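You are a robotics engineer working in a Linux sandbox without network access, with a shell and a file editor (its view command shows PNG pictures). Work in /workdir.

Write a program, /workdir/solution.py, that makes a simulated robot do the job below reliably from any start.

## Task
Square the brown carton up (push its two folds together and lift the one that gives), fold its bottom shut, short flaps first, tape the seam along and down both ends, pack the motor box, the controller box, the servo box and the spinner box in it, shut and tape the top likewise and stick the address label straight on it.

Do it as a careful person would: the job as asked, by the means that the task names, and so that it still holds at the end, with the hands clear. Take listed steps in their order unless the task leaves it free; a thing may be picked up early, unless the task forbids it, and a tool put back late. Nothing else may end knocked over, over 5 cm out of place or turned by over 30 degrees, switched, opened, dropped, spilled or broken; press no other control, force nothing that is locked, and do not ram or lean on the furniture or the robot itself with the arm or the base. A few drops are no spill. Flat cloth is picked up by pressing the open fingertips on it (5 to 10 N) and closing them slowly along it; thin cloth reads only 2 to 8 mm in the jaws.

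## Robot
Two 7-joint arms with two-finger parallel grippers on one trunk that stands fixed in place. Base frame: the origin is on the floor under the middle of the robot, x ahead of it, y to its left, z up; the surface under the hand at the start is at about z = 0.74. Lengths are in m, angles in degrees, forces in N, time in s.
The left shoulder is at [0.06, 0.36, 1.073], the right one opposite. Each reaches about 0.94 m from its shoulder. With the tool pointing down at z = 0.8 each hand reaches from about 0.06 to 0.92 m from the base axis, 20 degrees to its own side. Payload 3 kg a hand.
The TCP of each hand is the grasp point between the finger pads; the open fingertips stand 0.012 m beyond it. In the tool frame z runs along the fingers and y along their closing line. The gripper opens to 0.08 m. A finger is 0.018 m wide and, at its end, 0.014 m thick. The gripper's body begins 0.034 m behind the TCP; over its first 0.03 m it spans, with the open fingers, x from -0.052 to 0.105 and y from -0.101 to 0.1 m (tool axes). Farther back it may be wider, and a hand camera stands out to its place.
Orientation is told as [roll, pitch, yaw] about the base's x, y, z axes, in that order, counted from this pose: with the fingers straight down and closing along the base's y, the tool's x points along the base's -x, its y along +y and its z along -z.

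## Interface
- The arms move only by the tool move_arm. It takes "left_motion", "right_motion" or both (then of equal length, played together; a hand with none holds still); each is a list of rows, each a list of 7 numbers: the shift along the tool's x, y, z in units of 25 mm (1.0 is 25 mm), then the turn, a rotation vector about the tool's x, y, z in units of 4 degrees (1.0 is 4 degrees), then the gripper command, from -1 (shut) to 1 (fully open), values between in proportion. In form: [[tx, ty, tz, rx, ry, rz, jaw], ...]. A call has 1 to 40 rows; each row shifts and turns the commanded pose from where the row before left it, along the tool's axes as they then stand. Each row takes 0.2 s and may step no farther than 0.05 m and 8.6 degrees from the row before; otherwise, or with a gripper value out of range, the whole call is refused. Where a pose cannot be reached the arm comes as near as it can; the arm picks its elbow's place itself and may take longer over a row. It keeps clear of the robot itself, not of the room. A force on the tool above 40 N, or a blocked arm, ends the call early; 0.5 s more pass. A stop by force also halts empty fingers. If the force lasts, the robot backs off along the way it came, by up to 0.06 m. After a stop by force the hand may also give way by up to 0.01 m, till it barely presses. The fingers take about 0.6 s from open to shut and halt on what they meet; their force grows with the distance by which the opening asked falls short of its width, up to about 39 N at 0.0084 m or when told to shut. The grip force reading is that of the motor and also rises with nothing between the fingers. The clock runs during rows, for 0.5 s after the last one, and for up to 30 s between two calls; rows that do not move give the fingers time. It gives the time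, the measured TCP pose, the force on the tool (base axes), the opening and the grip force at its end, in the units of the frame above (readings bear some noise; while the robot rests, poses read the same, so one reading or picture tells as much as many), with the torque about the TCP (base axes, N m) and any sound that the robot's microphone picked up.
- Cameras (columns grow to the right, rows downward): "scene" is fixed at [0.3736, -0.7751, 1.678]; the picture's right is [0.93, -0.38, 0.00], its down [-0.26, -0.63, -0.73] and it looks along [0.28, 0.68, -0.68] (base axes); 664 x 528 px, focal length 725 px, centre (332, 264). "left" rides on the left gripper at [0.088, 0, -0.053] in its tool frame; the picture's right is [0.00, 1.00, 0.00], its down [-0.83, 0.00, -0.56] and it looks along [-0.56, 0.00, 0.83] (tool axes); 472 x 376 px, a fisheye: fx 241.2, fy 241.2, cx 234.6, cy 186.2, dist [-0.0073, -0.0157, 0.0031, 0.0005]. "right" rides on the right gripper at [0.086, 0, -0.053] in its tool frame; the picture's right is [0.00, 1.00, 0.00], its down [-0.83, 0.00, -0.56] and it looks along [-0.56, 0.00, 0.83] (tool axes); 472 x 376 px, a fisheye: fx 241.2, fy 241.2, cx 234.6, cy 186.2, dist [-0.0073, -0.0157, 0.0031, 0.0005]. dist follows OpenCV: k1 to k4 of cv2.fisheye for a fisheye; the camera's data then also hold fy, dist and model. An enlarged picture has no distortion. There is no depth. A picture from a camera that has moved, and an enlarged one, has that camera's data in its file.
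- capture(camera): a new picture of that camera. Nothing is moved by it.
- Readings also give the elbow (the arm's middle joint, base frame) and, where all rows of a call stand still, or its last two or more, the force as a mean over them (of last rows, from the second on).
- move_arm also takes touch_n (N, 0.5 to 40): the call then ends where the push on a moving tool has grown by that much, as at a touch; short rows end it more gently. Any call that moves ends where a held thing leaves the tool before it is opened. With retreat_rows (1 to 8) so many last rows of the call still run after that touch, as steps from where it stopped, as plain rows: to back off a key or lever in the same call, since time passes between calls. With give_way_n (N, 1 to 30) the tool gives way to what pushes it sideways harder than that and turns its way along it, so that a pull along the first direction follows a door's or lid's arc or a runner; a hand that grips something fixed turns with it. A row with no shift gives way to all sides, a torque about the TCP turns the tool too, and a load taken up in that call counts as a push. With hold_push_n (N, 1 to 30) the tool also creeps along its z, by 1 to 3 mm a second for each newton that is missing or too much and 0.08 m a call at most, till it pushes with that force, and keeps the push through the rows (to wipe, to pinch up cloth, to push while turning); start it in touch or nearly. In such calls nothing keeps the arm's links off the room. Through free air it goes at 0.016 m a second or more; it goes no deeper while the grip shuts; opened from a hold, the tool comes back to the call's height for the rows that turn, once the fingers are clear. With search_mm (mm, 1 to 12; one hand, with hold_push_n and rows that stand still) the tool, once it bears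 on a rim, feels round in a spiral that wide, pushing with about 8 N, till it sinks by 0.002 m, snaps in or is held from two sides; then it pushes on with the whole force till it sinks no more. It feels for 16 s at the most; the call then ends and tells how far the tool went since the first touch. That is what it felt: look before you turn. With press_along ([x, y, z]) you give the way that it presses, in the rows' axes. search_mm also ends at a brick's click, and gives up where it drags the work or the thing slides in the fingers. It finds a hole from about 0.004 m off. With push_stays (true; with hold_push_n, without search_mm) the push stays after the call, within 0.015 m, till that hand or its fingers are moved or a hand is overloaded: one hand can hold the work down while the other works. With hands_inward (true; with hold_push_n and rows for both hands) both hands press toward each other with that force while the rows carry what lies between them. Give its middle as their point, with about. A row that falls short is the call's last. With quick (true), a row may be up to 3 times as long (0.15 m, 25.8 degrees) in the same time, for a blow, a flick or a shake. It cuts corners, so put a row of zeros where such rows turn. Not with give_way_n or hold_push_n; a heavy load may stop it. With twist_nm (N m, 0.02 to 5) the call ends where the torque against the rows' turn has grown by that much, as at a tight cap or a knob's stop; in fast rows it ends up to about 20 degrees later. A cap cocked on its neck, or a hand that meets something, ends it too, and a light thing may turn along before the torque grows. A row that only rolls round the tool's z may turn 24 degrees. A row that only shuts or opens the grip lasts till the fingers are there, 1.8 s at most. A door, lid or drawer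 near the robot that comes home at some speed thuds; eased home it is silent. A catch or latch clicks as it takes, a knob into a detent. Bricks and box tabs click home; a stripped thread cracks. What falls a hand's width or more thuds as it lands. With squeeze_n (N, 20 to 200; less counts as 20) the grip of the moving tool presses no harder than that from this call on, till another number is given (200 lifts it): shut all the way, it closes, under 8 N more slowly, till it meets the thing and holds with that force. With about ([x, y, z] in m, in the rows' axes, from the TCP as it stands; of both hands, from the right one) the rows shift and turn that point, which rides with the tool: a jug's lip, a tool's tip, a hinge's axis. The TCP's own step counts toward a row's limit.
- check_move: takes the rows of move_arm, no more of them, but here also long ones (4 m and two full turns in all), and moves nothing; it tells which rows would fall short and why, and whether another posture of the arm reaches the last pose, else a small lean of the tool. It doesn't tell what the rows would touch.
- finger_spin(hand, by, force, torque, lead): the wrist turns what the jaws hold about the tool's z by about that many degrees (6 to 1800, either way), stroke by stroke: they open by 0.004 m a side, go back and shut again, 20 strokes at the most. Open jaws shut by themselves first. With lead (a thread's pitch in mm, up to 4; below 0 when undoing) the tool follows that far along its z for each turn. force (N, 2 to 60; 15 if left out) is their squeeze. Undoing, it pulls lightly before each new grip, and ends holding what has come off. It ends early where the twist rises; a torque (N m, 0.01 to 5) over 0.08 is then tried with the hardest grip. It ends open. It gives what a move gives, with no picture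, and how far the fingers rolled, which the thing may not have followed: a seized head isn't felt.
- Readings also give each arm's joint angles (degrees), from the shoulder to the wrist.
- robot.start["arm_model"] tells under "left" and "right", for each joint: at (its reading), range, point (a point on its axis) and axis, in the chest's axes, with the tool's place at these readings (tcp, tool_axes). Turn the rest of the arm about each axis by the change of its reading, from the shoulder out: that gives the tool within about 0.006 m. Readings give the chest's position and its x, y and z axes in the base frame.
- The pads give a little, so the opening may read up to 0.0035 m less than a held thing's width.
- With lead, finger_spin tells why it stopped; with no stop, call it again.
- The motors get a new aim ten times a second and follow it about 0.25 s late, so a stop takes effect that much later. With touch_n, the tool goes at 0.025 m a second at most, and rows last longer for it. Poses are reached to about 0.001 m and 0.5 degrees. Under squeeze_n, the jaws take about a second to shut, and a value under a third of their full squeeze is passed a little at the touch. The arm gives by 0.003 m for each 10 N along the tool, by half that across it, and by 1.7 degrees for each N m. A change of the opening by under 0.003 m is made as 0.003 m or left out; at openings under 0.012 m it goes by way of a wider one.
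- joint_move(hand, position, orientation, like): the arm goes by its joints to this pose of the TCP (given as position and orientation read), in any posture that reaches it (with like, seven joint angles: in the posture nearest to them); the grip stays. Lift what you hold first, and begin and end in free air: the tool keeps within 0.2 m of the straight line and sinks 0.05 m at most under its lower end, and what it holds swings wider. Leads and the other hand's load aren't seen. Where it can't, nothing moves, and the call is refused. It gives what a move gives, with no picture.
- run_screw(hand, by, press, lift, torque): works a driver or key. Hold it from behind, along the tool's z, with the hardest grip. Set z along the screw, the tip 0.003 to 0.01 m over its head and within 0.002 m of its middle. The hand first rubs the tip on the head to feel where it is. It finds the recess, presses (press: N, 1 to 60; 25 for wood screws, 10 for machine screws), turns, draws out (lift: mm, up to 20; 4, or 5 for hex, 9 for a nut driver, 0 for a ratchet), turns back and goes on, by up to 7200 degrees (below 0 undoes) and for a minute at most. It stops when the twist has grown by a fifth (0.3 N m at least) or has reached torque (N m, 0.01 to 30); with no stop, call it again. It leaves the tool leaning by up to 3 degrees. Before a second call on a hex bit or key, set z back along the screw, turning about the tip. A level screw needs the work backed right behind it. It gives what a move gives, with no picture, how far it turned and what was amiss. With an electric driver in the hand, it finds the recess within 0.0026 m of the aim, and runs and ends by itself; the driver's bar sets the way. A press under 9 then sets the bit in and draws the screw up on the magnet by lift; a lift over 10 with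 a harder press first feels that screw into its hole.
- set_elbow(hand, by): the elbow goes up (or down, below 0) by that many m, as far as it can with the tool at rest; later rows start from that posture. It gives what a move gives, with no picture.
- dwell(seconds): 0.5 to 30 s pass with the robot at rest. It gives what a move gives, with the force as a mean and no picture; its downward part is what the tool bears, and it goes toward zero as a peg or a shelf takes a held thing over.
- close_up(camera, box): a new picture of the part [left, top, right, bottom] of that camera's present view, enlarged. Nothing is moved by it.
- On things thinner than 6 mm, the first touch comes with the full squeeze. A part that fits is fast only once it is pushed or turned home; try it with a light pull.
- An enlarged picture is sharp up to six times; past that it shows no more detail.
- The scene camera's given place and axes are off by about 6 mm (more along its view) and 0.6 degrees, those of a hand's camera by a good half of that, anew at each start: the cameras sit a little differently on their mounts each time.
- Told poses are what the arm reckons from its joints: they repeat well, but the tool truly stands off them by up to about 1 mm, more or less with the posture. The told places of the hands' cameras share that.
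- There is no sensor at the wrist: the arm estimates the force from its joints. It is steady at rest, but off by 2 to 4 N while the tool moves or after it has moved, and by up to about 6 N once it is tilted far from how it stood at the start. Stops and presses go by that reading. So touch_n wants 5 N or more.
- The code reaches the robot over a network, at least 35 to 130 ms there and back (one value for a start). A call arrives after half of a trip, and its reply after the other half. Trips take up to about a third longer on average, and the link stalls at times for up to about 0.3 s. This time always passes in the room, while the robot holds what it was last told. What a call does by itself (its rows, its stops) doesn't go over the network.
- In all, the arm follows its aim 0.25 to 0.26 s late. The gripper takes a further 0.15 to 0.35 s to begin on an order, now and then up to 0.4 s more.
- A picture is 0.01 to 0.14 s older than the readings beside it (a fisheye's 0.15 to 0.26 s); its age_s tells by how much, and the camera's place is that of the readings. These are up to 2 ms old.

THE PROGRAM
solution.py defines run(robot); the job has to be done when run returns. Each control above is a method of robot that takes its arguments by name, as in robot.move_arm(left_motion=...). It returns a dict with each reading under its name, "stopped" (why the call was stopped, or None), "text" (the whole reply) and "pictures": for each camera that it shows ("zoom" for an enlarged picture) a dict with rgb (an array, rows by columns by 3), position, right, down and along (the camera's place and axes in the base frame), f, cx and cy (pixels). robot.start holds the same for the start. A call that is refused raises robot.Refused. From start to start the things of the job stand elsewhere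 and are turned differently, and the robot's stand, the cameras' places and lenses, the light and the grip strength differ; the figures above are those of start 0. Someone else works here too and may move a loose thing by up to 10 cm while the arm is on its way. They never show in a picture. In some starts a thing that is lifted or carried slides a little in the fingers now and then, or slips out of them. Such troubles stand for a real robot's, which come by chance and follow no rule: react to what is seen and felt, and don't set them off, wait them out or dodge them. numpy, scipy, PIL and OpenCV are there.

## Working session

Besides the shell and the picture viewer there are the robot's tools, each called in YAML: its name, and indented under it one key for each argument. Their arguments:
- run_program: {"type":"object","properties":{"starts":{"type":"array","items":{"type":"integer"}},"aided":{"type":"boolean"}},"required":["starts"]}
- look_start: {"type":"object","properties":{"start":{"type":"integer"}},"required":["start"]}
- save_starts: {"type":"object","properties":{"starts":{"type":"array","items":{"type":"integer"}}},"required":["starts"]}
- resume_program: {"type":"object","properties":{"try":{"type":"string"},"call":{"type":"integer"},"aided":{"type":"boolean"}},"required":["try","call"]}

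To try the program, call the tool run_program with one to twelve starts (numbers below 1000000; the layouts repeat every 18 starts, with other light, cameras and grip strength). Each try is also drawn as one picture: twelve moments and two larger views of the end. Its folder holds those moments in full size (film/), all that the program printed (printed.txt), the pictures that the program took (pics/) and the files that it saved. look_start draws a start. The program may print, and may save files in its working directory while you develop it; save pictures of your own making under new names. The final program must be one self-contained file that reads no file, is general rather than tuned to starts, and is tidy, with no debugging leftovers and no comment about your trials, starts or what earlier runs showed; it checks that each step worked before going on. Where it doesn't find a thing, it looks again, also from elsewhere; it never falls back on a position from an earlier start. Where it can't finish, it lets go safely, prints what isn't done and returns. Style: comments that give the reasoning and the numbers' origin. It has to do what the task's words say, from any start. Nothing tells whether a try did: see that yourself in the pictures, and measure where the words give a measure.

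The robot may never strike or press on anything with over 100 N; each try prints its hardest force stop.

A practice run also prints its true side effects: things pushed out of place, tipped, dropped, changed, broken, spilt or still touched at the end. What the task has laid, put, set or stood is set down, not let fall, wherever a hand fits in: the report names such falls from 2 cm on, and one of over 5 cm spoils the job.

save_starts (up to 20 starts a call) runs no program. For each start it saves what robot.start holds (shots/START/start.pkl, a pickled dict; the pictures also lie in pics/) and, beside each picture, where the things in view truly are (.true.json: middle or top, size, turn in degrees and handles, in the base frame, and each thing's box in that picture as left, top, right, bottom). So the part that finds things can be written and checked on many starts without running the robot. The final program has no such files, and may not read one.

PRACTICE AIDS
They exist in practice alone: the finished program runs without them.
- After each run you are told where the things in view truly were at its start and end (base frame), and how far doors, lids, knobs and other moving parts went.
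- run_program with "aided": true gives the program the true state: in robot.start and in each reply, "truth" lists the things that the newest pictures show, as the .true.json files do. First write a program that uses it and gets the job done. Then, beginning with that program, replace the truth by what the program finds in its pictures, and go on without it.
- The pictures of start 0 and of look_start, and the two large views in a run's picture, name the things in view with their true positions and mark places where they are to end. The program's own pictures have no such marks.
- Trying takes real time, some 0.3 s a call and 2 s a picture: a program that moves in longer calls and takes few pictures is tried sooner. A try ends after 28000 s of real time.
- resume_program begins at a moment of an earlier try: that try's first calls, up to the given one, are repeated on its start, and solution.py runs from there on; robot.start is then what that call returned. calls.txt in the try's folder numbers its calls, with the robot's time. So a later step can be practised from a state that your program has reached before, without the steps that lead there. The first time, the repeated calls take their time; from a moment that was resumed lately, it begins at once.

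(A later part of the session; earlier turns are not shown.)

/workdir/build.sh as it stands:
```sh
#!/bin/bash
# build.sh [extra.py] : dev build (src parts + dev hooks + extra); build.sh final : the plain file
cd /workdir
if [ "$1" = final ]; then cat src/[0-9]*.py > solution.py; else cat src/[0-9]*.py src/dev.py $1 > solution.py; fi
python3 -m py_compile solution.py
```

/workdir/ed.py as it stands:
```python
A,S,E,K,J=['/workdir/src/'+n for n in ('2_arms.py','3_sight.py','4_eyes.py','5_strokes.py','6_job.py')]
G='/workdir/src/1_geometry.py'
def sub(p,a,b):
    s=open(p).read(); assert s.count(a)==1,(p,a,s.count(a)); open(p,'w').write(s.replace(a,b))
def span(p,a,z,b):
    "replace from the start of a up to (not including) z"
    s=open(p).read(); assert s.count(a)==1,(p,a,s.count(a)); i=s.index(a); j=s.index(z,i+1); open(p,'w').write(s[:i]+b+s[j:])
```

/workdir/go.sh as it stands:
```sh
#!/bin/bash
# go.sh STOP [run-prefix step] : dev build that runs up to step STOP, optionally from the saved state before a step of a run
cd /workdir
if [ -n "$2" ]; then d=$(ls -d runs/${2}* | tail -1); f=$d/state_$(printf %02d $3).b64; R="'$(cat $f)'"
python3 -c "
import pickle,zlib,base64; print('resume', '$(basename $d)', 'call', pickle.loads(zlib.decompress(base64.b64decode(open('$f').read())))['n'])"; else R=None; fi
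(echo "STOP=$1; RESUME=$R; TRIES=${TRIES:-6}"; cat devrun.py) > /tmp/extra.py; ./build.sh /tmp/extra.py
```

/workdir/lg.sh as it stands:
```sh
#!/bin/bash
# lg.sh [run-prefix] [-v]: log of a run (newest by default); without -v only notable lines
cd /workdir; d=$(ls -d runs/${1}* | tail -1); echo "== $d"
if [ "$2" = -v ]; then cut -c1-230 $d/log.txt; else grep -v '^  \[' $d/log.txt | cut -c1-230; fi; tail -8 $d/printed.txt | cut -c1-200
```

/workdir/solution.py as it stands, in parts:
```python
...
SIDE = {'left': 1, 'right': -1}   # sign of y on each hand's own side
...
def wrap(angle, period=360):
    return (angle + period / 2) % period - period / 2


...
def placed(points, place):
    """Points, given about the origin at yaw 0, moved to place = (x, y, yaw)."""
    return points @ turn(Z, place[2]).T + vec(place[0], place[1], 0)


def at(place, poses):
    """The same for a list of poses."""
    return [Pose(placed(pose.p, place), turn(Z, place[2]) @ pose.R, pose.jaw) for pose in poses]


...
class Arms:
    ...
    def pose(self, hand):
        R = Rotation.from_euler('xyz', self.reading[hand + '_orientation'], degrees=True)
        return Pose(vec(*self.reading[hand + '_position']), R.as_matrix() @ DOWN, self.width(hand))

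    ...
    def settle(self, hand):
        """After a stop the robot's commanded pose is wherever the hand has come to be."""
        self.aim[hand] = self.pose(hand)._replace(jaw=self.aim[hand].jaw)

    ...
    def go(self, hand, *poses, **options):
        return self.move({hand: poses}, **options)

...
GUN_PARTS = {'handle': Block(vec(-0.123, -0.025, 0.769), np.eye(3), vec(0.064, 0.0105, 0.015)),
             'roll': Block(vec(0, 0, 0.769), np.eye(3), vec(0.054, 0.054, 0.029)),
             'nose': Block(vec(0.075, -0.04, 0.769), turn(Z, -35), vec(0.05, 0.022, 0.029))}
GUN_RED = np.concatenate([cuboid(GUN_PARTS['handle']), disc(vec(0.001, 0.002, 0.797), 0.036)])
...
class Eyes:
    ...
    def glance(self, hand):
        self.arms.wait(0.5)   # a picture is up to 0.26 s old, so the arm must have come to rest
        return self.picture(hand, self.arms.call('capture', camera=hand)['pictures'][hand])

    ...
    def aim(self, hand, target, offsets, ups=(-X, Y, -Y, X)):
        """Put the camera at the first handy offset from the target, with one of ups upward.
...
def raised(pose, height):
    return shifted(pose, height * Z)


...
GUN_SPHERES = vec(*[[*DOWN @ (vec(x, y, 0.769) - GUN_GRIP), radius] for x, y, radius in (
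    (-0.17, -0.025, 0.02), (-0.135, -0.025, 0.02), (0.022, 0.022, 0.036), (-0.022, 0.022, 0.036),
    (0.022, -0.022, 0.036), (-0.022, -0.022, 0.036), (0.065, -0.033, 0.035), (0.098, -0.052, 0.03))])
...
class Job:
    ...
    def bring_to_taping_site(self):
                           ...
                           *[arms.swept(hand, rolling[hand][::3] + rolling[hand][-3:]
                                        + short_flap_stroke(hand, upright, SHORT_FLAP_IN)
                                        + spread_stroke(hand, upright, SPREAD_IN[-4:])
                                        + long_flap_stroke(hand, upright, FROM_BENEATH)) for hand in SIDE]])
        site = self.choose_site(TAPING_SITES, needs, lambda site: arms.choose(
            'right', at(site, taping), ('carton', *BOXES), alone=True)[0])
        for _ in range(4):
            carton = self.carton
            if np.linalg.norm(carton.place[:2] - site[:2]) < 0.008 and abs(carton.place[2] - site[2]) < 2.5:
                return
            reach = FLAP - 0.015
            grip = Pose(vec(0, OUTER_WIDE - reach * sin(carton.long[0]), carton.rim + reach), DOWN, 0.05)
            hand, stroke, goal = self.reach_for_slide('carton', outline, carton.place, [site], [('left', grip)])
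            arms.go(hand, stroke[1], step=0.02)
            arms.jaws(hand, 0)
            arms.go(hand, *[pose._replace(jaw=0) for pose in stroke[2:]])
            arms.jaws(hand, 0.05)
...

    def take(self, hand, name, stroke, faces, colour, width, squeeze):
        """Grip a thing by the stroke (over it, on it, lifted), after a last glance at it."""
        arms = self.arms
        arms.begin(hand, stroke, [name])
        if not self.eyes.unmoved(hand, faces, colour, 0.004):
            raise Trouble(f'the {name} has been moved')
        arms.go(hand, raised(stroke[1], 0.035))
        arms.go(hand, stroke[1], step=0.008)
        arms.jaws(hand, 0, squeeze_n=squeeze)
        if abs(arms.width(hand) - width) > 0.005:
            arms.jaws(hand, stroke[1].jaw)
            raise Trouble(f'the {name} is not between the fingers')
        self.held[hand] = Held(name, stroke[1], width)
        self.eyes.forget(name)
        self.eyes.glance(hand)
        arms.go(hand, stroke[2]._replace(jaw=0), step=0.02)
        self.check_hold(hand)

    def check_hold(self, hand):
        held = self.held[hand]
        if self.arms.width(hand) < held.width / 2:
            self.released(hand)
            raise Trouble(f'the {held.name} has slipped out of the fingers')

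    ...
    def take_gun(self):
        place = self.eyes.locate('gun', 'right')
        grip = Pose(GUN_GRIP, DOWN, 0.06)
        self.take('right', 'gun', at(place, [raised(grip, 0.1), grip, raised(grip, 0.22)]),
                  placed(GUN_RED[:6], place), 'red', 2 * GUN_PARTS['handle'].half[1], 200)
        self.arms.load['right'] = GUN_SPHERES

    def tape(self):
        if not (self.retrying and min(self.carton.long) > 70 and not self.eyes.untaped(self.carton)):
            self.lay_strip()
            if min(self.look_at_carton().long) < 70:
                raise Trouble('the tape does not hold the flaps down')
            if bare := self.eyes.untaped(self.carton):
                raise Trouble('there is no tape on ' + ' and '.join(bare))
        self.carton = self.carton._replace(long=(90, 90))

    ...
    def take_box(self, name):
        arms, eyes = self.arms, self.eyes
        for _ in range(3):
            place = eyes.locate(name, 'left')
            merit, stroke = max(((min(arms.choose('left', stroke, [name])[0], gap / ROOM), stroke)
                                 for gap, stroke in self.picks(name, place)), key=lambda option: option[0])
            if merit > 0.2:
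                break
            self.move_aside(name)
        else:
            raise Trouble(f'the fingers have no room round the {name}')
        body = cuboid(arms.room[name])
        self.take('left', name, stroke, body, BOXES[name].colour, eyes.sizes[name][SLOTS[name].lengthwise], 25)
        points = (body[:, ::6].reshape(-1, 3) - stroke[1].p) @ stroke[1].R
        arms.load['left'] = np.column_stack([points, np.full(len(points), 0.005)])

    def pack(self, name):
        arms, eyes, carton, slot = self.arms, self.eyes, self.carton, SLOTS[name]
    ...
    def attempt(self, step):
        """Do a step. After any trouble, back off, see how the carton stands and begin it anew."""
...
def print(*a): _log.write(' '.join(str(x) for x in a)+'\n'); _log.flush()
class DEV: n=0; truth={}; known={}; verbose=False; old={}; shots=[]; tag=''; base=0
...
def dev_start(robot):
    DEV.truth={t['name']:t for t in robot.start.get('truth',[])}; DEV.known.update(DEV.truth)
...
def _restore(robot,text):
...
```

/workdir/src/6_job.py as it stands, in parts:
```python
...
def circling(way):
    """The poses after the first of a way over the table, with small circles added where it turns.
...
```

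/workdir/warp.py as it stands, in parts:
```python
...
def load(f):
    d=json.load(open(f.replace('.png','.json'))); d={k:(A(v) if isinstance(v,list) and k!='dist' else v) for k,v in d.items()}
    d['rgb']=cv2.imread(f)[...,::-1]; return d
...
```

```bash
cd /workdir && python3 - <<'EOF'
from ed import *
sub(J,"abs(carton.place[2] - site[2]) < 2.5:","abs(wrap(carton.place[2] - site[2])) < 2.5:")
sub(J,'''    def take(self, hand, name, stroke, faces, colour, width, squeeze):
        """Grip a thing by the stroke (over it, on it, lifted), after a last glance at it."""''','''    def grip(self, hand, name, stroke, faces, colour, width, squeeze):
        """Grip a thing by a stroke (over it, on it, lifted), after a last glance at it."""''')
sub(J,"""        self.eyes.glance(hand)
        arms.go(hand, stroke[2]._replace(jaw=0), step=0.02)
        self.check_hold(hand)
""","""        self.eyes.glance(hand)

    def lift(self, hand, pose):
        self.arms.go(hand, pose._replace(jaw=0), step=0.02)
        self.check_hold(hand)
""")
span(J,"        try:\n            self.take('right', 'gun'","    def tape(self):","""        stroke = at(place, [raised(grip, 0.1), grip, raised(grip, 0.22)])
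        self.grip('right', 'gun', stroke, placed(GUN_RED[:6], place), 'red', 2 * GUN_PARTS['handle'].half[1], 200)
        if self.gun_home is None:
            self.gun_home = place
        self.held['right'] = self.held['right']._replace(place=self.gun_home, grip=at(self.gun_home, [grip])[0])
        arms.load['right'] = GUN_SPHERES
        self.lift('right', stroke[2])

""")
sub(J,"self.take('left', name, stroke, body,","self.grip('left', name, stroke, body,")
sub(J,"""np.full(len(points), 0.005)])
""","""np.full(len(points), 0.005)])
        self.lift('left', stroke[2])
""")
EOF
./go.sh 6 064_start3 6 && cat >> solution.py <<'E'
def run(robot):
    job,first=_restore(robot,RESUME); dev_start(robot); DEV.n=445
    for h in SIDE: job.arms.settle(h)
    job.arms.aim['right']=job.arms.aim['right']._replace(jaw=0)
    job.gun_home=job.eyes.places['gun']
    try: job.attempt(job.tidy_gun)
    except Exception as t: print('FAILED',repr(t),traceback.format_exc()[-900:])
E
```

```text
resume 064_start3 call 205
```

resume_program:
  try: "064_start3"
  call: 445
  aided: true

```text
start 3: the program ran to its end; ended at 762 s after 46 calls; force stops 0; side effects: none; picture: runs/065_start3/film.png
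truly, at the start (base frame, m): motor box middle [0.65, 0.242, 0.759], turned -59.0 degrees; brown carton inside top [0.594, 0.047, 0.818], turned -119.0 degrees; controller box middle [0.481, 0.228, 0.752], turned 159.0 degrees; servo box middle [0.716, 0.462, 0.755], turned -64.0 degrees; spinner box middle [0.671, 0.333, 0.76], turned 46.0 degrees; address label middle [0.84, 0.385, 0.815], turned -94.0 degrees; brown carton back bottom flap middle [0.483, -0.063, 0.751], turned to 0.0 degrees (shut 90.0, open 0.0); brown carton right bottom flap middle [0.47, -0.096, 0.744], turned to -0.0 degrees (shut 90.0, open 0.0); brown carton back wall middle [0.559, -0.105, 0.751], turned to 178.0 degrees (shut 90.0, open 0.0); brown carton right wall middle [0.542, -0.136, 0.744], turned to 2.0 degrees (shut 90.0, open 0.0); brown carton left bottom flap middle [0.575, 0.097, 0.748], turned to 0.0 degrees (shut 90.0, open 0.0); brown carton front bottom flap middle [0.555, 0.068, 0.742], turned to 0.0 degrees (shut 90.0, open 0.0); brown carton back top flap middle [0.635, -0.146, 0.751], turned to 0.0 degrees (shut 90.0, open 0.0); brown carton right top flap middle [0.615, -0.175, 0.744], turned to -0.0 degrees (shut 90.0, open 0.0); brown carton left wall middle [0.648, 0.058, 0.748], turned to 2.0 degrees (shut 90.0, open 0.0); brown carton front top flap middle [0.707, -0.014, 0.742], turned to 0.0 degrees (shut 90.0, open 0.0)
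truly, at the end (base frame, m): brown carton middle [0.577, -0.082, 0.864], turned -9.0 degrees; motor box middle [0.65, 0.242, 0.759], turned -59.0 degrees; brown carton inside top [0.589, -0.006, 0.906], turned -9.0 degrees; controller box middle [0.481, 0.228, 0.752], turned 159.0 degrees; servo box middle [0.716, 0.462, 0.755], turned -64.0 degrees; spinner box middle [0.671, 0.333, 0.76], turned 46.0 degrees; address label middle [0.84, 0.385, 0.815], turned -94.0 degrees; red tape gun middle [0.65, -0.373, 0.769], turned -8.0 degrees; brown carton left bottom flap middle [0.518, 0.003, 0.901], turned to 100.4 degrees (shut 90.0, open 0.0); brown carton back bottom flap middle [0.601, 0.031, 0.912], turned to 90.5 degrees (shut 90.0, open 0.0); brown carton left wall middle [0.482, 0.011, 0.864], turned to 87.4 degrees (shut 90.0, open 0.0); brown carton front bottom flap middle [0.583, -0.044, 0.912], turned to 90.4 degrees (shut 90.0, open 0.0); brown carton back wall middle [0.607, 0.069, 0.864], turned to 92.6 degrees (shut 90.0, open 0.0); brown carton right bottom flap middle [0.665, -0.017, 0.903], turned to 97.2 degrees (shut 90.0, open 0.0); brown carton front top flap middle [0.577, -0.082, 0.778], turned to 0.3 degrees (shut 90.0, open 0.0); brown carton left top flap middle [0.482, 0.011, 0.782], turned to 0.0 degrees (shut 90.0, open 0.0)
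truly, parts that move: brown carton back bottom flap turns from 90 (shut) to 0 (open) degrees: 0 at the start, -0.2 to 90.7 on the way, 90.5 at the end; brown carton right bottom flap turns from 90 (shut) to 0 (open) degrees: -0 at the start, -0 to 167.3 on the way, 97.2 at the end; brown carton back wall turns from 90 (shut) to 0 (open) degrees: 178 at the start, 51.5 to 178 on the way, 92.6 at the end; brown carton right wall turns from 90 (shut) to 0 (open) degrees: 2 at the start, 2 to 128.5 on the way, 87.4 at the end; brown carton left bottom flap turns from 90 (shut) to 0 (open) degrees: 0 at the start, 0 to 172 on the way, 100.4 at the end; brown carton front bottom flap turns from 90 (shut) to 0 (open) degrees: 0 at the start, 0 to 90.7 on the way, 90.4 at the end; brown carton back top flap turns from 90 (shut) to 0 (open) degrees: 0 at the start, 0 to 2 on the way, 1.9 at the end; brown carton right top flap turns from 90 (shut) to 0 (open) degrees: -0 at the start, -0 to -0 on the way, -0 at the end
```

```bash
cd /workdir && ./lg.sh 065 -v | grep -v '^  \[[0-9]*\][jd].*| $' | cut -c1-150 | head -40
```

```text
== runs/065_start3
  [446]j R 658,-380,997 F1,1,-2 w0 q-2,20,0,101,-1,71,-1  | kb=90 fb=90 lb=100 lw=87 rb=97
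spot gun 0.93 [ 0.568 -0.411 -0.549] err -119.4,-4.6,-0.5
spot gun 0.88 [ 0.568 -0.41  -0.231] err -119.2,-4.0,-0.2
Trouble: the right arm has no posture for its next stroke.
  [452]j L 487,126,1124 F2,-1,2 w80 q27,-23,-1,142,19,39,-41  | kt=2
  [455]j R 486,-166,1124 F2,2,1 w0 q21,-26,0,144,21,42,-47  | C=577,-82,864,y-9,t90
carton 0.84 [ 0.59  -0.007 -9.248] sh2 [98. 98.] [55. 48.] err -1.8,-0.2,-0.2 true lw87 [97, 100, 90, 90, 0, 0, 2, 0]
spot gun 0.88 [ 0.568 -0.41  -0.216] err -119.3,-3.8,-0.2
spot gun 0.88 [ 0.568 -0.41  -0.316] err -118.8,-3.9,-0.3
  [465]m R 688,-410,921 F2,1,-1 w80  | 
  [466]m R 688,-410,840 F1,0,-2 w80  | 
  [467]m R 688,-410,841 F1,0,-2 w50  | 
  [468]m R 689,-323,827 F2,3,-4 w50  |  gun@r(36,-1,55)
  [469]m R 689,-323,828 F1,3,-2 w80  |  gun@r(34,8,56)
  [470]m R 688,-262,879 F2,1,-1 w80  |  gun(655,-354,769,y5,t0)
spot gun 0.93 [ 0.688 -0.342  5.076] err -1.5,1.7,0.1
  [475]m R 611,-374,872 F2,2,0 w64  | 
  [478]m R 612,-374,807 F2,1,-0 w60  | 
  [479]m R 611,-374,772 F1,1,-1 w60  | 
  [480]m R 611,-374,772 F1,1,-1 w22  | 
  [481]d  |  gun@r(-46,17,3)
  [483]m R 611,-375,992 F1,1,-5 w22  | 
  [485]m R 602,-384,920 F1,-0,-3 w22  | 
  [488]m R 602,-383,796 F0,2,-5 w22  | 
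[489]m R 602,-383,772 F-0,2,-3 w22 q-1,31,-1,127,2,22,5 STOP stopped in row 14 (right hand): the force on the tool changed by as much as was asked; th
  [490]m R 602,-383,772 F0,2,-0 w60  | 
  [491]m R 602,-383,891 F2,0,-1 w60  |  gun(650,-373,769,y-8,t0)
```

```bash
cd /workdir && ./go.sh 20
cat > sm.sh <<'E'
#!/bin/bash
# sm.sh NNN : one-screen summary of all starts of a run
for d in $(ls -d runs/${1}* | sort -t t -k3 -n); do echo "## $d: $(grep '^== ' $d/log.txt | tail -1 | cut -c1-40) $(tail -1 $d/log.txt | cut -c1-60)"
awk '/^== /{s=$2} /Trouble|FAILED|MOVED|JUMP|REFUSED|leant|thud|askew/{print "  s" s ": " $0}' $d/log.txt | grep -v '^  s\(7\|9\|1[0-9]\): .*JUMP \(motor\|contr\|servo\|spinner\)([56][0-9][0-9],-\?[0-9]\?[0-9],' | sed 's/; the commanded pose[^|]*//; s/ q[-0-9,]* / /; s/stopped in row//' | cut -c1-${W:-150} | awk '!seen[$0]++' | head -${N:-6}; done
E
chmod +x sm.sh
```

```text
(no output)
```

run_program:
  starts: [0,1,2,5,6,7,8,10]
  aided: true

```text
start 0: the program ran to its end; ended at 1140 s after 762 calls; force stops 1, the hardest at 44 N; side effects: none; picture: runs/066_start0/film.png
truly, at the start (base frame, m): brown carton middle [0.661, -0.049, 0.742], turned 121.0 degrees; motor box middle [0.622, 0.332, 0.759], turned -71.0 degrees; brown carton inside top [0.697, -0.027, 0.818], turned 121.0 degrees; controller box middle [0.751, 0.358, 0.752], turned 114.0 degrees; servo box middle [0.784, 0.177, 0.755], turned 156.0 degrees; spinner box middle [0.814, 0.092, 0.76], turned 107.0 degrees; address label middle [0.888, 0.305, 0.815], turned -100.0 degrees; brown carton left top flap middle [0.608, -0.122, 0.748], turned to 0.0 degrees (shut 90.0, open 0.0); brown carton front top flap middle [0.587, -0.094,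 0.742], turned to 0.0 degrees (shut 90.0, open 0.0); brown carton left wall middle [0.679, -0.079, 0.748], turned to 2.0 degrees (shut 90.0, open 0.0); brown carton back top flap middle [0.509, 0.034, 0.751], turned to 0.0 degrees (shut 90.0, open 0.0); brown carton left bottom flap middle [0.75, -0.037, 0.748], turned to 0.0 degrees (shut 90.0, open 0.0); brown carton front bottom flap middle [0.735, -0.004, 0.742], turned to 0.0 degrees (shut 90.0, open 0.0); brown carton back wall middle [0.583, 0.079, 0.751], turned to 178.0 degrees (shut 90.0, open 0.0); brown carton right top flap middle [0.494, 0.066, 0.744], turned to -0.0 degrees (shut 90.0, open 0.0); red tape gun middle [0.62, -0.385, 0.769], turned -1.0 degrees
truly, at the end (base frame, m): brown carton middle [0.579, -0.089, 0.79], turned 170.0 degrees; motor box middle [0.595, 0.016, 0.763], turned -10.0 degrees; controller box middle [0.595, 0.014, 0.794], turned 170.0 degrees; servo box middle [0.58, -0.062, 0.759], turned 80.0 degrees; spinner box middle [0.833, -0.039, 0.762], turned 172.0 degrees; address label middle [0.888, 0.305, 0.815], turned -100.0 degrees; brown carton front top flap middle [0.572, -0.125, 0.847], turned to -76.1 degrees (shut 90.0, open 0.0); brown carton back top flap middle [0.606, 0.1, 0.848], turned to -74.3 degrees (shut 90.0, open 0.0); red tape gun middle [0.619, -0.389, 0.769], turned -2.0 degrees; brown carton right top flap middle [0.479, 0.007, 0.872], turned to -0.0 degrees (shut 90.0, open 0.0); brown carton back wall middle [0.6, 0.064, 0.79], turned to 92.6 degrees (shut 90.0, open 0.0); brown carton right wall middle [0.479, 0.008, 0.79], turned to 87.4 degrees (shut 90.0, open 0.0)
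truly, parts that move: brown carton left top flap turns from 90 (shut) to 0 (open) degrees: 0 at the start, 0 to 0.1 on the way, 0.1 at the end; brown carton front top flap turns from 90 (shut) to 0 (open) degrees: 0 at the start, -138.7 to 1.2 on the way, -76.1 at the end; brown carton left wall turns from 90 (shut) to 0 (open) degrees: 2 at the start, 2 to 134.4 on the way, 87.4 at the end; brown carton back top flap turns from 90 (shut) to 0 (open) degrees: 0 at the start, -135.8 to 2 on the way, -74.3 at the end; brown carton left bottom flap turns from 90 (shut) to 0 (open) degrees: 0 at the start, 0 to 167.6 on the way, 93.8 at the end; brown carton front bottom flap turns from 90 (shut) to 0 (open) degrees: 0 at the start, 0 to 90.5 on the way, 90.3 at the end; brown carton back wall turns from 90 (shut) to 0 (open) degrees: 178 at the start, 45.6 to 178 on the way, 92.6 at the end; brown carton right top flap turns from 90 (shut) to 0 (open) degrees: -0 at the start, -0 to -0 on the way, -0 at the end

start 1: the program ran to its end; ended at 1167 s after 723 calls; force stops 0; side effects: none; picture: runs/066_start1/film.png
truly, at the start (base frame, m): brown carton middle [0.453, 0.005, 0.742], turned 142.0 degrees; motor box middle [0.493, 0.244, 0.759], turned 53.0 degrees; brown carton inside top [0.479, 0.038, 0.818], turned 142.0 degrees; controller box middle [0.606, 0.38, 0.752], turned -117.0 degrees; servo box middle [0.684, 0.104, 0.755], turned 122.0 degrees; spinner box middle [0.748, 0.284, 0.76], turned 115.0 degrees; address label middle [0.867, 0.295, 0.815], turned -59.0 degrees; brown carton left wall middle [0.481, -0.017, 0.748], turned to 2.0 degrees (shut 90.0, open 0.0); brown carton left top flap middle [0.43, -0.082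, 0.748], turned to 0.0 degrees (shut 90.0, open 0.0); brown carton left bottom flap middle [0.532, 0.048, 0.748], turned to 0.0 degrees (shut 90.0, open 0.0); brown carton back bottom flap middle [0.389, 0.165, 0.751], turned to 0.0 degrees (shut 90.0, open 0.0); brown carton front top flap middle [0.4, -0.063, 0.742], turned to 0.0 degrees (shut 90.0, open 0.0); brown carton front bottom flap middle [0.507, 0.072, 0.742], turned to 0.0 degrees (shut 90.0, open 0.0); leaflet middle [0.918, -0.047, 0.873], turned -92.0 degrees; brown carton back wall middle [0.336, 0.097, 0.751], turned to 178.0 degrees (shut 90.0, open 0.0); red tape gun middle [0.622, -0.437, 0.769], turned -12.0 degrees
truly, at the end (base frame, m): brown carton middle [0.582, -0.091, 0.79], turned 171.0 degrees; address label middle [0.603, 0.025, 0.84], turned -98.0 degrees; red tape gun middle [0.625, -0.438, 0.769], turned -11.0 degrees; brown carton front top flap middle [0.588, -0.053, 0.838], turned to 90.4 degrees (shut 90.0, open 0.0); brown carton back top flap middle [0.594, 0.024, 0.838], turned to 90.5 degrees (shut 90.0, open 0.0); brown carton right top flap middle [0.518, -0.002, 0.828], turned to 99.7 degrees (shut 90.0, open 0.0); brown carton back wall middle [0.599, 0.062, 0.79], turned to 92.6 degrees (shut 90.0, open 0.0)
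truly, parts that move: brown carton left wall turns from 90 (shut) to 0 (open) degrees: 2 at the start, 2 to 135 on the way, 87.4 at the end; brown carton left top flap turns from 90 (shut) to 0 (open) degrees: 0 at the start, 0 to 167.4 on the way, 97.2 at the end; brown carton left bottom flap turns from 90 (shut) to 0 (open) degrees: 0 at the start, 0 to 172 on the way, 97 at the end; brown carton back bottom flap turns from 90 (shut) to 0 (open) degrees: 0 at the start, -0.3 to 90.6 on the way, 90 at the end; brown carton front top flap turns from 90 (shut) to 0 (open) degrees: 0 at the start, -138.9 to 90.5 on the way, 90.4 at the end; brown carton front bottom flap turns from 90 (shut) to 0 (open) degrees: 0 at the start, 0 to 90.6 on the way, 90 at the end; brown carton back wall turns from 90 (shut) to 0 (open) degrees: 178 at the start, 45 to 178 on the way, 92.6 at the end; brown carton back top flap turns from 90 (shut) to 0 (open) degrees: 0 at the start, -136.5 to 90.6 on the way, 90.5 at the end

start 2: the program ran to its end; ended at 1301 s after 804 calls; force stops 0; side effects: none; picture: runs/066_start2/film.png
truly, at the start (base frame, m): motor box middle [0.718, 0.281, 0.759], turned 69.0 degrees; brown carton inside top [0.587, 0.1, 0.818], turned -155.0 degrees; controller box middle [0.512, 0.359, 0.752], turned -147.0 degrees; servo box middle [0.736, 0.4, 0.755], turned -24.0 degrees; spinner box middle [0.604, 0.267, 0.76], turned -110.0 degrees; address label middle [0.864, 0.293, 0.815], turned -97.0 degrees; brown carton left top flap middle [0.672, 0.002, 0.748], turned to 0.0 degrees (shut 90.0, open 0.0); brown carton front top flap middle [0.642, -0.016, 0.742], turned to 0.0 degrees (shut 90.0, open 0.0); brown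 carton left wall middle [0.637, 0.077, 0.748], turned to 2.0 degrees (shut 90.0, open 0.0); brown carton back top flap middle [0.507, -0.08, 0.751], turned to 0.0 degrees (shut 90.0, open 0.0); brown carton back wall middle [0.47, -0.002, 0.751], turned to 178.0 degrees (shut 90.0, open 0.0); brown carton right top flap middle [0.473, -0.092, 0.744], turned to -0.0 degrees (shut 90.0, open 0.0); brown carton left bottom flap middle [0.602, 0.151, 0.748], turned to 0.0 degrees (shut 90.0, open 0.0); brown carton front bottom flap middle [0.568, 0.14, 0.742], turned to 0.0 degrees (shut 90.0, open 0.0); brown carton right wall middle [0.438, -0.018, 0.744], turned to 2.0 degrees (shut 90.0, open 0.0); brown carton back bottom flap middle [0.433, 0.076, 0.751], turned to 0.0 degrees (shut 90.0, open 0.0)
truly, at the end (base frame, m): brown carton middle [0.583, -0.088, 0.79], turned 171.0 degrees; address label middle [0.597, 0.029, 0.84], turned -99.0 degrees; red tape gun middle [0.626, -0.338, 0.769], turned 0.0 degrees; brown carton front top flap middle [0.589, -0.05, 0.838], turned to 90.5 degrees (shut 90.0, open 0.0); brown carton back top flap middle [0.594, 0.027, 0.838], turned to 90.4 degrees (shut 90.0, open 0.0); brown carton right top flap middle [0.518, 0.001, 0.829], turned to 97.4 degrees (shut 90.0, open 0.0); brown carton back wall middle [0.6, 0.065, 0.79], turned to 92.6 degrees (shut 90.0, open 0.0); brown carton right wall middle [0.481, 0.006, 0.79], turned to 87.4 degrees (shut 90.0, open 0.0)
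truly, parts that move: brown carton left top flap turns from 90 (shut) to 0 (open) degrees: 0 at the start, 0 to 172 on the way, 100.1 at the end; brown carton front top flap turns from 90 (shut) to 0 (open) degrees: 0 at the start, -138.7 to 90.6 on the way, 90.5 at the end; brown carton left wall turns from 90 (shut) to 0 (open) degrees: 2 at the start, 2 to 135 on the way, 87.4 at the end; brown carton back top flap turns from 90 (shut) to 0 (open) degrees: 0 at the start, -137.5 to 90.5 on the way, 90.4 at the end; brown carton back wall turns from 90 (shut) to 0 (open) degrees: 178 at the start, 45 to 178 on the way, 92.6 at the end; brown carton right top flap turns from 90 (shut) to 0 (open) degrees: -0 at the start, -0 to 167.9 on the way, 97.4 at the end; brown carton left bottom flap turns from 90 (shut) to 0 (open) degrees: 0 at the start, 0 to 172 on the way, 96.6 at the end; brown carton front bottom flap turns from 90 (shut) to 0 (open) degrees: 0 at the start, 0 to 90.6 on the way, 90 at the end

start 5: the program ran to its end; ended at 1092 s after 716 calls; force stops 0; side effects: none; picture: runs/066_start5/film.png
truly, at the start (base frame, m): brown carton middle [0.598, -0.01, 0.742], turned -94.0 degrees; motor box middle [0.652, 0.223, 0.759], turned -98.0 degrees; brown carton inside top [0.556, -0.007, 0.818], turned -94.0 degrees; controller box middle [0.585, 0.351, 0.752], turned 89.0 degrees; servo box middle [0.74, 0.32, 0.755], turned -107.0 degrees; spinner box middle [0.901, 0.407, 0.76], turned -39.0 degrees; address label middle [0.865, 0.241, 0.815], turned -90.0 degrees; brown carton back wall middle [0.586, -0.16, 0.751], turned to 178.0 degrees (shut 90.0, open 0.0); brown carton back bottom flap middle [0.5, -0.153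, 0.751], turned to 0.0 degrees (shut 90.0, open 0.0); brown carton right wall middle [0.584, -0.195, 0.744], turned to 2.0 degrees (shut 90.0, open 0.0); brown carton right bottom flap middle [0.502, -0.189, 0.744], turned to -0.0 degrees (shut 90.0, open 0.0); brown carton back top flap middle [0.673, -0.166, 0.751], turned to 0.0 degrees (shut 90.0, open 0.0); brown carton right top flap middle [0.666, -0.201, 0.744], turned to -0.0 degrees (shut 90.0, open 0.0); brown carton front bottom flap middle [0.512, -0.004, 0.742], turned to 0.0 degrees (shut 90.0, open 0.0); brown carton left wall middle [0.6, 0.025, 0.748], turned to 2.0 degrees (shut 90.0, open 0.0); brown carton front top flap middle [0.684, -0.017, 0.742], turned to 0.0 degrees (shut 90.0, open 0.0)
truly, at the end (base frame, m): brown carton middle [0.577, -0.078, 0.864], turned -9.0 degrees; motor box middle [0.652, 0.223, 0.759], turned -98.0 degrees; brown carton inside top [0.589, -0.003, 0.906], turned -9.0 degrees; controller box middle [0.585, 0.351, 0.752], turned 89.0 degrees; servo box middle [0.74, 0.32, 0.755], turned -107.0 degrees; spinner box middle [0.901, 0.407, 0.76], turned -39.0 degrees; address label middle [0.865, 0.241, 0.815], turned -90.0 degrees; brown carton front bottom flap middle [0.582, -0.048, 0.935], turned to 53.2 degrees (shut 90.0, open 0.0); brown carton back bottom flap middle [0.602, 0.042, 0.935], turned to 53.6 degrees (shut 90.0, open 0.0); brown carton back wall middle [0.607, 0.072, 0.864], turned to 92.6 degrees (shut 90.0, open 0.0); brown carton left bottom flap middle [0.518, 0.007, 0.902], turned to 99.5 degrees (shut 90.0, open 0.0); brown carton left wall middle [0.481, 0.014, 0.864], turned to 87.4 degrees (shut 90.0, open 0.0); brown carton front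 top flap middle [0.577, -0.078, 0.778], turned to 1.0 degrees (shut 90.0, open 0.0); brown carton back top flap middle [0.607, 0.072, 0.778], turned to 1.3 degrees (shut 90.0, open 0.0)
truly, parts that move: brown carton back wall turns from 90 (shut) to 0 (open) degrees: 178 at the start, 45.3 to 178 on the way, 92.6 at the end; brown carton back bottom flap turns from 90 (shut) to 0 (open) degrees: 0 at the start, 0 to 90.9 on the way, 53.6 at the end; brown carton right wall turns from 90 (shut) to 0 (open) degrees: 2 at the start, 2 to 134.7 on the way, 87.4 at the end; brown carton right bottom flap turns from 90 (shut) to 0 (open) degrees: -0 at the start, -0 to 169.1 on the way, 97.6 at the end; brown carton back top flap turns from 90 (shut) to 0 (open) degrees: 0 at the start, -0.4 to 1.5 on the way, 1.3 at the end; brown carton right top flap turns from 90 (shut) to 0 (open) degrees: -0 at the start, -0 to -0 on the way, -0 at the end; brown carton front bottom flap turns from 90 (shut) to 0 (open) degrees: 0 at the start, 0 to 90.6 on the way, 53.2 at the end; brown carton left wall turns from 90 (shut) to 0 (open) degrees: 2 at the start, 2 to 134.7 on the way, 87.4 at the end

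start 6: the program ran to its end; ended at 1191 s after 728 calls; force stops 1, the hardest at 42 N; side effects: none; picture: runs/066_start6/film.png
truly, at the start (base frame, m): motor box middle [0.636, 0.189, 0.759], turned 162.0 degrees; brown carton inside top [0.687, -0.015, 0.818], turned -151.0 degrees; controller box middle [0.635, 0.364, 0.752], turned 169.0 degrees; servo box middle [0.807, 0.161, 0.755], turned -153.0 degrees; spinner box middle [0.72, 0.227, 0.76], turned 134.0 degrees; address label middle [0.867, 0.337, 0.815], turned -109.0 degrees; brown carton back wall middle [0.575, -0.124, 0.751], turned to 178.0 degrees (shut 90.0, open 0.0); brown carton right wall middle [0.544, -0.141, 0.744], turned to 2.0 degrees (shut 90.0, open 0.0); brown carton right top flap middle [0.584, -0.213, 0.744], turned to -0.0 degrees (shut 90.0, open 0.0); brown carton back top flap middle [0.617, -0.2, 0.751], turned to 0.0 degrees (shut 90.0, open 0.0); brown carton right bottom flap middle [0.505, -0.069, 0.744], turned to -0.0 degrees (shut 90.0, open 0.0); brown carton back bottom flap middle [0.534, -0.048, 0.751], turned to 0.0 degrees (shut 90.0, open 0.0); brown carton front top flap middle [0.748, -0.128, 0.742], turned to 0.0 degrees (shut 90.0, open 0.0); brown carton left wall middle [0.738, -0.035, 0.748], turned to 2.0 degrees (shut 90.0, open 0.0); brown carton front bottom flap middle [0.666, 0.024, 0.742], turned to 0.0 degrees (shut 90.0, open 0.0); brown carton left top flap middle [0.777, -0.108, 0.748], turned to 0.0 degrees (shut 90.0, open 0.0)
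truly, at the end (base frame, m): brown carton middle [0.578, -0.089, 0.79], turned 170.0 degrees; address label middle [0.599, 0.025, 0.84], turned -100.0 degrees; brown carton front top flap middle [0.584, -0.051, 0.838], turned to 90.5 degrees (shut 90.0, open 0.0); brown carton back top flap middle [0.591, 0.026, 0.838], turned to 90.4 degrees (shut 90.0, open 0.0); brown carton right top flap middle [0.515, 0.001, 0.829], turned to 97.8 degrees (shut 90.0, open 0.0); brown carton back wall middle [0.597, 0.063, 0.79], turned to 92.6 degrees (shut 90.0, open 0.0); brown carton right wall middle [0.477, 0.006, 0.79], turned to 87.4 degrees (shut 90.0, open 0.0)
truly, parts that move: brown carton back wall turns from 90 (shut) to 0 (open) degrees: 178 at the start, 45.3 to 178 on the way, 92.6 at the end; brown carton right wall turns from 90 (shut) to 0 (open) degrees: 2 at the start, 2 to 134.7 on the way, 87.4 at the end; brown carton right top flap turns from 90 (shut) to 0 (open) degrees: -0 at the start, -0 to 168.6 on the way, 97.8 at the end; brown carton back top flap turns from 90 (shut) to 0 (open) degrees: 0 at the start, -137.3 to 90.5 on the way, 90.4 at the end; brown carton right bottom flap turns from 90 (shut) to 0 (open) degrees: -0 at the start, -0 to 171.5 on the way, 96.2 at the end; brown carton back bottom flap turns from 90 (shut) to 0 (open) degrees: 0 at the start, -0.1 to 90.6 on the way, 90 at the end; brown carton front top flap turns from 90 (shut) to 0 (open) degrees: 0 at the start, -137.8 to 90.6 on the way, 90.5 at the end; brown carton left wall turns from 90 (shut) to 0 (open) degrees: 2 at the start, 2 to 134.7 on the way, 87.4 at the end

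start 7: the program ran to its end; ended at 1450 s after 963 calls; force stops 1, the hardest at 40 N; side effects: none; picture: runs/066_start7/film.png
truly, at the start (base frame, m): motor box middle [0.69, 0.205, 0.759], turned -90.0 degrees; brown carton inside top [0.62, 0.046, 0.818], turned -170.0 degrees; controller box middle [0.503, 0.197, 0.752], turned -101.0 degrees; servo box middle [0.79, 0.185, 0.755], turned -85.0 degrees; spinner box middle [0.775, 0.323, 0.76], turned 117.0 degrees; address label middle [0.881, 0.315, 0.815], turned -71.0 degrees; brown carton left top flap middle [0.677, -0.07, 0.748], turned to 0.0 degrees (shut 90.0, open 0.0); brown carton front top flap middle [0.643, -0.08, 0.742], turned to 0.0 degrees (shut 90.0, open 0.0); brown carton left wall middle [0.662, 0.011, 0.748], turned to 2.0 degrees (shut 90.0, open 0.0); brown carton back top flap middle [0.496, -0.107, 0.751], turned to 0.0 degrees (shut 90.0, open 0.0); brown carton back wall middle [0.48, -0.022, 0.751], turned to 178.0 degrees (shut 90.0, open 0.0); brown carton left bottom flap middle [0.648, 0.092, 0.748], turned to 0.0 degrees (shut 90.0, open 0.0); brown carton front bottom flap middle [0.612, 0.09, 0.742], turned to 0.0 degrees (shut 90.0, open 0.0); red tape gun middle [0.749, -0.397, 0.769], turned 3.0 degrees; brown carton back bottom flap middle [0.465, 0.063, 0.751], turned to 0.0 degrees (shut 90.0, open 0.0); leaflet middle [0.983, 0.01, 0.873], turned -92.0 degrees
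truly, at the end (base frame, m): brown carton middle [0.581, -0.088, 0.79], turned 169.0 degrees; address label middle [0.606, 0.024, 0.84], turned -100.0 degrees; brown carton front top flap middle [0.587, -0.051, 0.838], turned to 90.3 degrees (shut 90.0, open 0.0); brown carton back top flap middle [0.595, 0.026, 0.838], turned to 90.5 degrees (shut 90.0, open 0.0); brown carton right top flap middle [0.519, 0.003, 0.829], turned to 98.3 degrees (shut 90.0, open 0.0); brown carton back wall middle [0.602, 0.064, 0.79], turned to 92.5 degrees (shut 90.0, open 0.0); brown carton right wall middle [0.481, 0.008, 0.79], turned to 87.5 degrees (shut 90.0, open 0.0)
truly, parts that move: brown carton left top flap turns from 90 (shut) to 0 (open) degrees: 0 at the start, 0 to 172 on the way, 99.7 at the end; brown carton front top flap turns from 90 (shut) to 0 (open) degrees: 0 at the start, -136.3 to 90.6 on the way, 90.3 at the end; brown carton left wall turns from 90 (shut) to 0 (open) degrees: 2 at the start, 2 to 135 on the way, 87.5 at the end; brown carton back top flap turns from 90 (shut) to 0 (open) degrees: 0 at the start, -136.7 to 90.5 on the way, 90.5 at the end; brown carton back wall turns from 90 (shut) to 0 (open) degrees: 178 at the start, 45 to 178 on the way, 92.5 at the end; brown carton left bottom flap turns from 90 (shut) to 0 (open) degrees: 0 at the start, 0 to 172 on the way, 96.2 at the end; brown carton front bottom flap turns from 90 (shut) to 0 (open) degrees: 0 at the start, 0 to 90.6 on the way, 90 at the end; brown carton back bottom flap turns from 90 (shut) to 0 (open) degrees: 0 at the start, -0.2 to 90.6 on the way, 90 at the end

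start 8: the program ran to its end; ended at 1022 s after 676 calls; force stops 0; side effects: none; picture: runs/066_start8/film.png
truly, at the start (base frame, m): brown carton middle [0.654, 0.02, 0.742], turned -85.0 degrees; motor box middle [0.651, 0.214, 0.759], turned -144.0 degrees; brown carton inside top [0.612, 0.017, 0.818], turned -85.0 degrees; controller box middle [0.634, 0.334, 0.752], turned 117.0 degrees; servo box middle [0.609, 0.429, 0.755], turned 112.0 degrees; spinner box middle [0.778, 0.22, 0.76], turned 163.0 degrees; address label middle [0.782, 0.378, 0.815], turned -103.0 degrees; brown carton front bottom flap middle [0.568, 0.013, 0.742], turned to 0.0 degrees (shut 90.0, open 0.0); brown carton back bottom flap middle [0.58, -0.136, 0.751], turned to 0.0 degrees (shut 90.0, open 0.0); brown carton left bottom flap middle [0.569, 0.049, 0.748], turned to 0.0 degrees (shut 90.0, open 0.0); brown carton right bottom flap middle [0.587, -0.171, 0.744], turned to -0.0 degrees (shut 90.0, open 0.0); brown carton back wall middle [0.666, -0.129, 0.751], turned to 178.0 degrees (shut 90.0, open 0.0); brown carton left wall middle [0.651, 0.055, 0.748], turned to 2.0 degrees (shut 90.0, open 0.0); brown carton left top flap middle [0.733, 0.062, 0.748], turned to 0.0 degrees (shut 90.0, open 0.0); brown carton front top flap middle [0.74, 0.027, 0.742], turned to 0.0 degrees (shut 90.0, open 0.0); red tape gun middle [0.6, -0.31, 0.769], turned -2.0 degrees
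truly, at the end (base frame, m): brown carton middle [0.574, -0.084, 0.864], turned -9.0 degrees; motor box middle [0.651, 0.214, 0.759], turned -144.0 degrees; brown carton inside top [0.587, -0.008, 0.906], turned -9.0 degrees; controller box middle [0.634, 0.334, 0.752], turned 117.0 degrees; servo box middle [0.609, 0.429, 0.755], turned 112.0 degrees; spinner box middle [0.778, 0.22, 0.76], turned 163.0 degrees; address label middle [0.782, 0.378, 0.815], turned -103.0 degrees; brown carton front bottom flap middle [0.58, -0.046, 0.912], turned to 90.3 degrees (shut 90.0, open 0.0); red tape gun middle [0.611, -0.4, 0.767], turned 17.0 degrees; brown carton back bottom flap middle [0.599, 0.029, 0.912], turned to 90.5 degrees (shut 90.0, open 0.0); brown carton back wall middle [0.605, 0.067, 0.864], turned to 92.6 degrees (shut 90.0, open 0.0); brown carton left bottom flap middle [0.516, 0.002, 0.902], turned to 99.9 degrees (shut 90.0, open 0.0); brown carton left wall middle [0.479, 0.01, 0.864], turned to 87.4 degrees (shut 90.0, open 0.0); brown carton front top flap middle [0.574, -0.083, 0.778], turned to 0.4 degrees (shut 90.0, open 0.0); brown carton back top flap middle [0.605, 0.066, 0.778], turned to 1.6 degrees (shut 90.0, open 0.0)
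truly, parts that move: brown carton front bottom flap turns from 90 (shut) to 0 (open) degrees: 0 at the start, 0 to 90.6 on the way, 90.3 at the end; brown carton back bottom flap turns from 90 (shut) to 0 (open) degrees: 0 at the start, -0.4 to 90.7 on the way, 90.5 at the end; brown carton left bottom flap turns from 90 (shut) to 0 (open) degrees: 0 at the start, 0 to 172 on the way, 99.9 at the end; brown carton right bottom flap turns from 90 (shut) to 0 (open) degrees: -0 at the start, -0 to 168.1 on the way, 97.1 at the end; brown carton back wall turns from 90 (shut) to 0 (open) degrees: 178 at the start, 45 to 178 on the way, 92.6 at the end; brown carton left wall turns from 90 (shut) to 0 (open) degrees: 2 at the start, 2 to 135 on the way, 87.4 at the end; brown carton left top flap turns from 90 (shut) to 0 (open) degrees: 0 at the start, 0 to 0 on the way, 0 at the end; brown carton front top flap turns from 90 (shut) to 0 (open) degrees: 0 at the start, 0 to 1.5 on the way, 0.4 at the end

start 10: the program ran to its end; ended at 1462 s after 911 calls; force stops 2, the hardest at 43 N; side effects: none; picture: runs/066_start10/film.png
truly, at the start (base frame, m): motor box middle [0.611, 0.221, 0.759], turned -107.0 degrees; brown carton inside top [0.636, 0.031, 0.818], turned -176.0 degrees; controller box middle [0.599, 0.335, 0.752], turned 40.0 degrees; servo box middle [0.8, 0.154, 0.755], turned -154.0 degrees; spinner box middle [0.782, 0.277, 0.76], turned 1.0 degrees; address label middle [0.86, 0.276, 0.815], turned -88.0 degrees; brown carton left top flap middle [0.68, -0.091, 0.748], turned to 0.0 degrees (shut 90.0, open 0.0); brown carton front top flap middle [0.645, -0.097, 0.742], turned to 0.0 degrees (shut 90.0,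 open 0.0); red tape gun middle [0.63, -0.302, 0.769], turned -2.0 degrees; brown carton left wall middle [0.674, -0.009, 0.748], turned to 2.0 degrees (shut 90.0, open 0.0); brown carton back top flap middle [0.496, -0.108, 0.751], turned to 0.0 degrees (shut 90.0, open 0.0); brown carton right top flap middle [0.46, -0.107, 0.744], turned to -0.0 degrees (shut 90.0, open 0.0); brown carton back wall middle [0.49, -0.022, 0.751], turned to 178.0 degrees (shut 90.0, open 0.0); leaflet middle [0.943, -0.129, 0.873], turned -90.0 degrees; brown carton left bottom flap middle [0.668, 0.073, 0.748], turned to 0.0 degrees (shut 90.0, open 0.0); brown carton front bottom flap middle [0.633, 0.075, 0.742], turned to 0.0 degrees (shut 90.0, open 0.0)
truly, at the end (base frame, m): brown carton middle [0.583, -0.09, 0.79], turned 169.0 degrees; address label middle [0.602, 0.025, 0.84], turned -102.0 degrees; red tape gun middle [0.635, -0.299, 0.769], turned -2.0 degrees; brown carton front top flap middle [0.591, -0.053, 0.838], turned to 90.5 degrees (shut 90.0, open 0.0); brown carton back top flap middle [0.599, 0.024, 0.838], turned to 90.5 degrees (shut 90.0, open 0.0); brown carton right top flap middle [0.522, 0.001, 0.827], turned to 100.1 degrees (shut 90.0, open 0.0); brown carton back wall middle [0.607, 0.061, 0.79], turned to 92.6 degrees (shut 90.0, open 0.0); brown carton right wall middle [0.485, 0.007, 0.79], turned to 87.4 degrees (shut 90.0, open 0.0)
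truly, parts that move: brown carton left top flap turns from 90 (shut) to 0 (open) degrees: 0 at the start, 0 to 172 on the way, 100.4 at the end; brown carton front top flap turns from 90 (shut) to 0 (open) degrees: 0 at the start, -137.8 to 90.6 on the way, 90.5 at the end; brown carton left wall turns from 90 (shut) to 0 (open) degrees: 2 at the start, 2 to 135.1 on the way, 87.4 at the end; brown carton back top flap turns from 90 (shut) to 0 (open) degrees: 0 at the start, -139.2 to 90.6 on the way, 90.5 at the end; brown carton right top flap turns from 90 (shut) to 0 (open) degrees: -0 at the start, -0 to 172 on the way, 100.1 at the end; brown carton back wall turns from 90 (shut) to 0 (open) degrees: 178 at the start, 45 to 178 on the way, 92.6 at the end; brown carton left bottom flap turns from 90 (shut) to 0 (open) degrees: 0 at the start, 0 to 172 on the way, 97 at the end; brown carton front bottom flap turns from 90 (shut) to 0 (open) degrees: 0 at the start, 0 to 90.6 on the way, 90 at the end
```

```bash
cd /workdir; ./sm.sh 066
```

```text
## runs/066_start0: == 12 pack the spinner box (after call 6 END 762 1139.8 real 596
  s1: [127]j R 470,-565,846 F-0,4,0 w80  |  JUMP leaflet(480,-826,873,y0,t0)
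  s1: Trouble:  13 (right hand): the force on the tool passed its limit at 44 N (the readings are from after the stop)
  s6: Trouble: there is no tape on the near end and the seam's near half.
  s6: [383]j R 628,-307,980 F1,2,-1 w0 STOP stopped (right hand): the held thing left the tool|  gun(677,-364,769,y1,t0)
  s6: Trouble: stopped (right hand): the held thing left the tool
  s11: [593]j L 779,126,1024 F1,1,0 w61  |  JUMP leaflet(984,-70,873,y-90,t0)
## runs/066_start1: == 20 take the hands clear (after call 7 END 723 1166.6 real 619
  s2: [170] joint_move REFUSED it found no way there; nothing moved
  s6: [270]m R 575,-447,806 F-0,-0,1 w60  |  JUMP leaflet(430,-826,873,y0,t0)
  s6: [278]j R 684,-174,969 F-2,-3,-5 w22  |  JUMP leaflet(918,-47,873,y-92,t0)
  s6: [319]j R 576,-448,921 F-1,-1,-4 w22  |  JUMP leaflet(430,-826,873,y0,t0)
  s11: [455]j L 714,200,908 F-0,1,-0 w61  |  JUMP leaflet(918,-47,873,y-92,t0)
  s16: [631]m R 578,-447,796 F-1,-0,-4 w22  |  JUMP leaflet(430,-826,873,y0,t0)
## runs/066_start2: == 20 take the hands clear (after call 7 END 804 1300.7 real 667
  s6: Trouble: there is no tape on the seam's near half.
  s9: [460]m L 694,293,807 F0,-1,2 w72  |  JUMP motor(757,249,759,y70,t0)
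  s9: Trouble: the motor box is not between the fingers.
  s18: [757] joint_move REFUSED it found no way there; nothing moved
## runs/066_start5: == 6 tape the bottom (after call 198, t= END 716 1091.9 real 607
  s6: [256]j R 687,-467,922 F0,1,-5 w22  |  gun@r(-45,17,20) JUMP leaflet(480,-826,873,y0,t0)
  s6: Trouble: there is no tape on the far end and the seam's far half and the seam's near half.
  s6: [453]j R 708,-230,948 F-1,-0,-4 w22  |  JUMP leaflet(952,-83,873,y-97,t0)
  s6: [454]j R 584,-522,845 F-0,-0,-2 w22  |  gun@r(-46,18,14) JUMP leaflet(480,-826,873,y0,t0)
  s6: Trouble:  6 (right hand): the held thing left the tool
  s6: FAILED Trouble('6 attempts have failed') 
## runs/066_start6: == 20 take the hands clear (after call 7 END 728 1190.7 real 1559
  s1: Trouble:  17 (right hand): the force on the tool passed its limit at 42 N (the readings are from after the stop)
  s11: Trouble: the servo box is not between the fingers.
  s11: MOVED? left blue
  s11: Trouble: the servo box has been moved.
## runs/066_start7: == 20 take the hands clear (after call 9 END 963 1450.2 real 757
  s14: Trouble:  18 (left hand): the force on the tool passed its limit at 40 N (the readings are from after the stop)
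  s16: Trouble: there is no tape on the near end.
## runs/066_start8: == 6 tape the bottom (after call 217, t= END 676 1021.5 real 570
  s6: Trouble: stopped (right hand): the held thing left the tool
  s6: Trouble: there is no tape on the seam's near half.
  s6: [615]m R 558,-322,938 F-1,0,0 w0 STOP  9 (right hand): the held thing left the tool|  gun(606,-391,779,y17,t175)
  s6: Trouble:  9 (right hand): the held thing left the tool
  s6: [616]m R 558,-322,980 F0,-1,0 w0  |  JUMP gun(611,-400,767,y17,t176)
  s6: [649]j R 605,-464,987 F-1,0,1 w0  |  JUMP leaflet(430,-776,873,y0,t0)
## runs/066_start10: == 20 take the hands clear (after call 9 END 911 1462.1 real 2127
  s6: Trouble: there is no tape on the near end.
  s9: Trouble:  3 (left hand): the force on the tool passed its limit at 40 N (the readings are from after the stop)
  s12: MOVED? left red
  s12: Trouble: the spinner box has been moved.
  s14: Trouble:  18 (left hand): the force on the tool passed its limit at 43 N (the readings are from after the stop)
```

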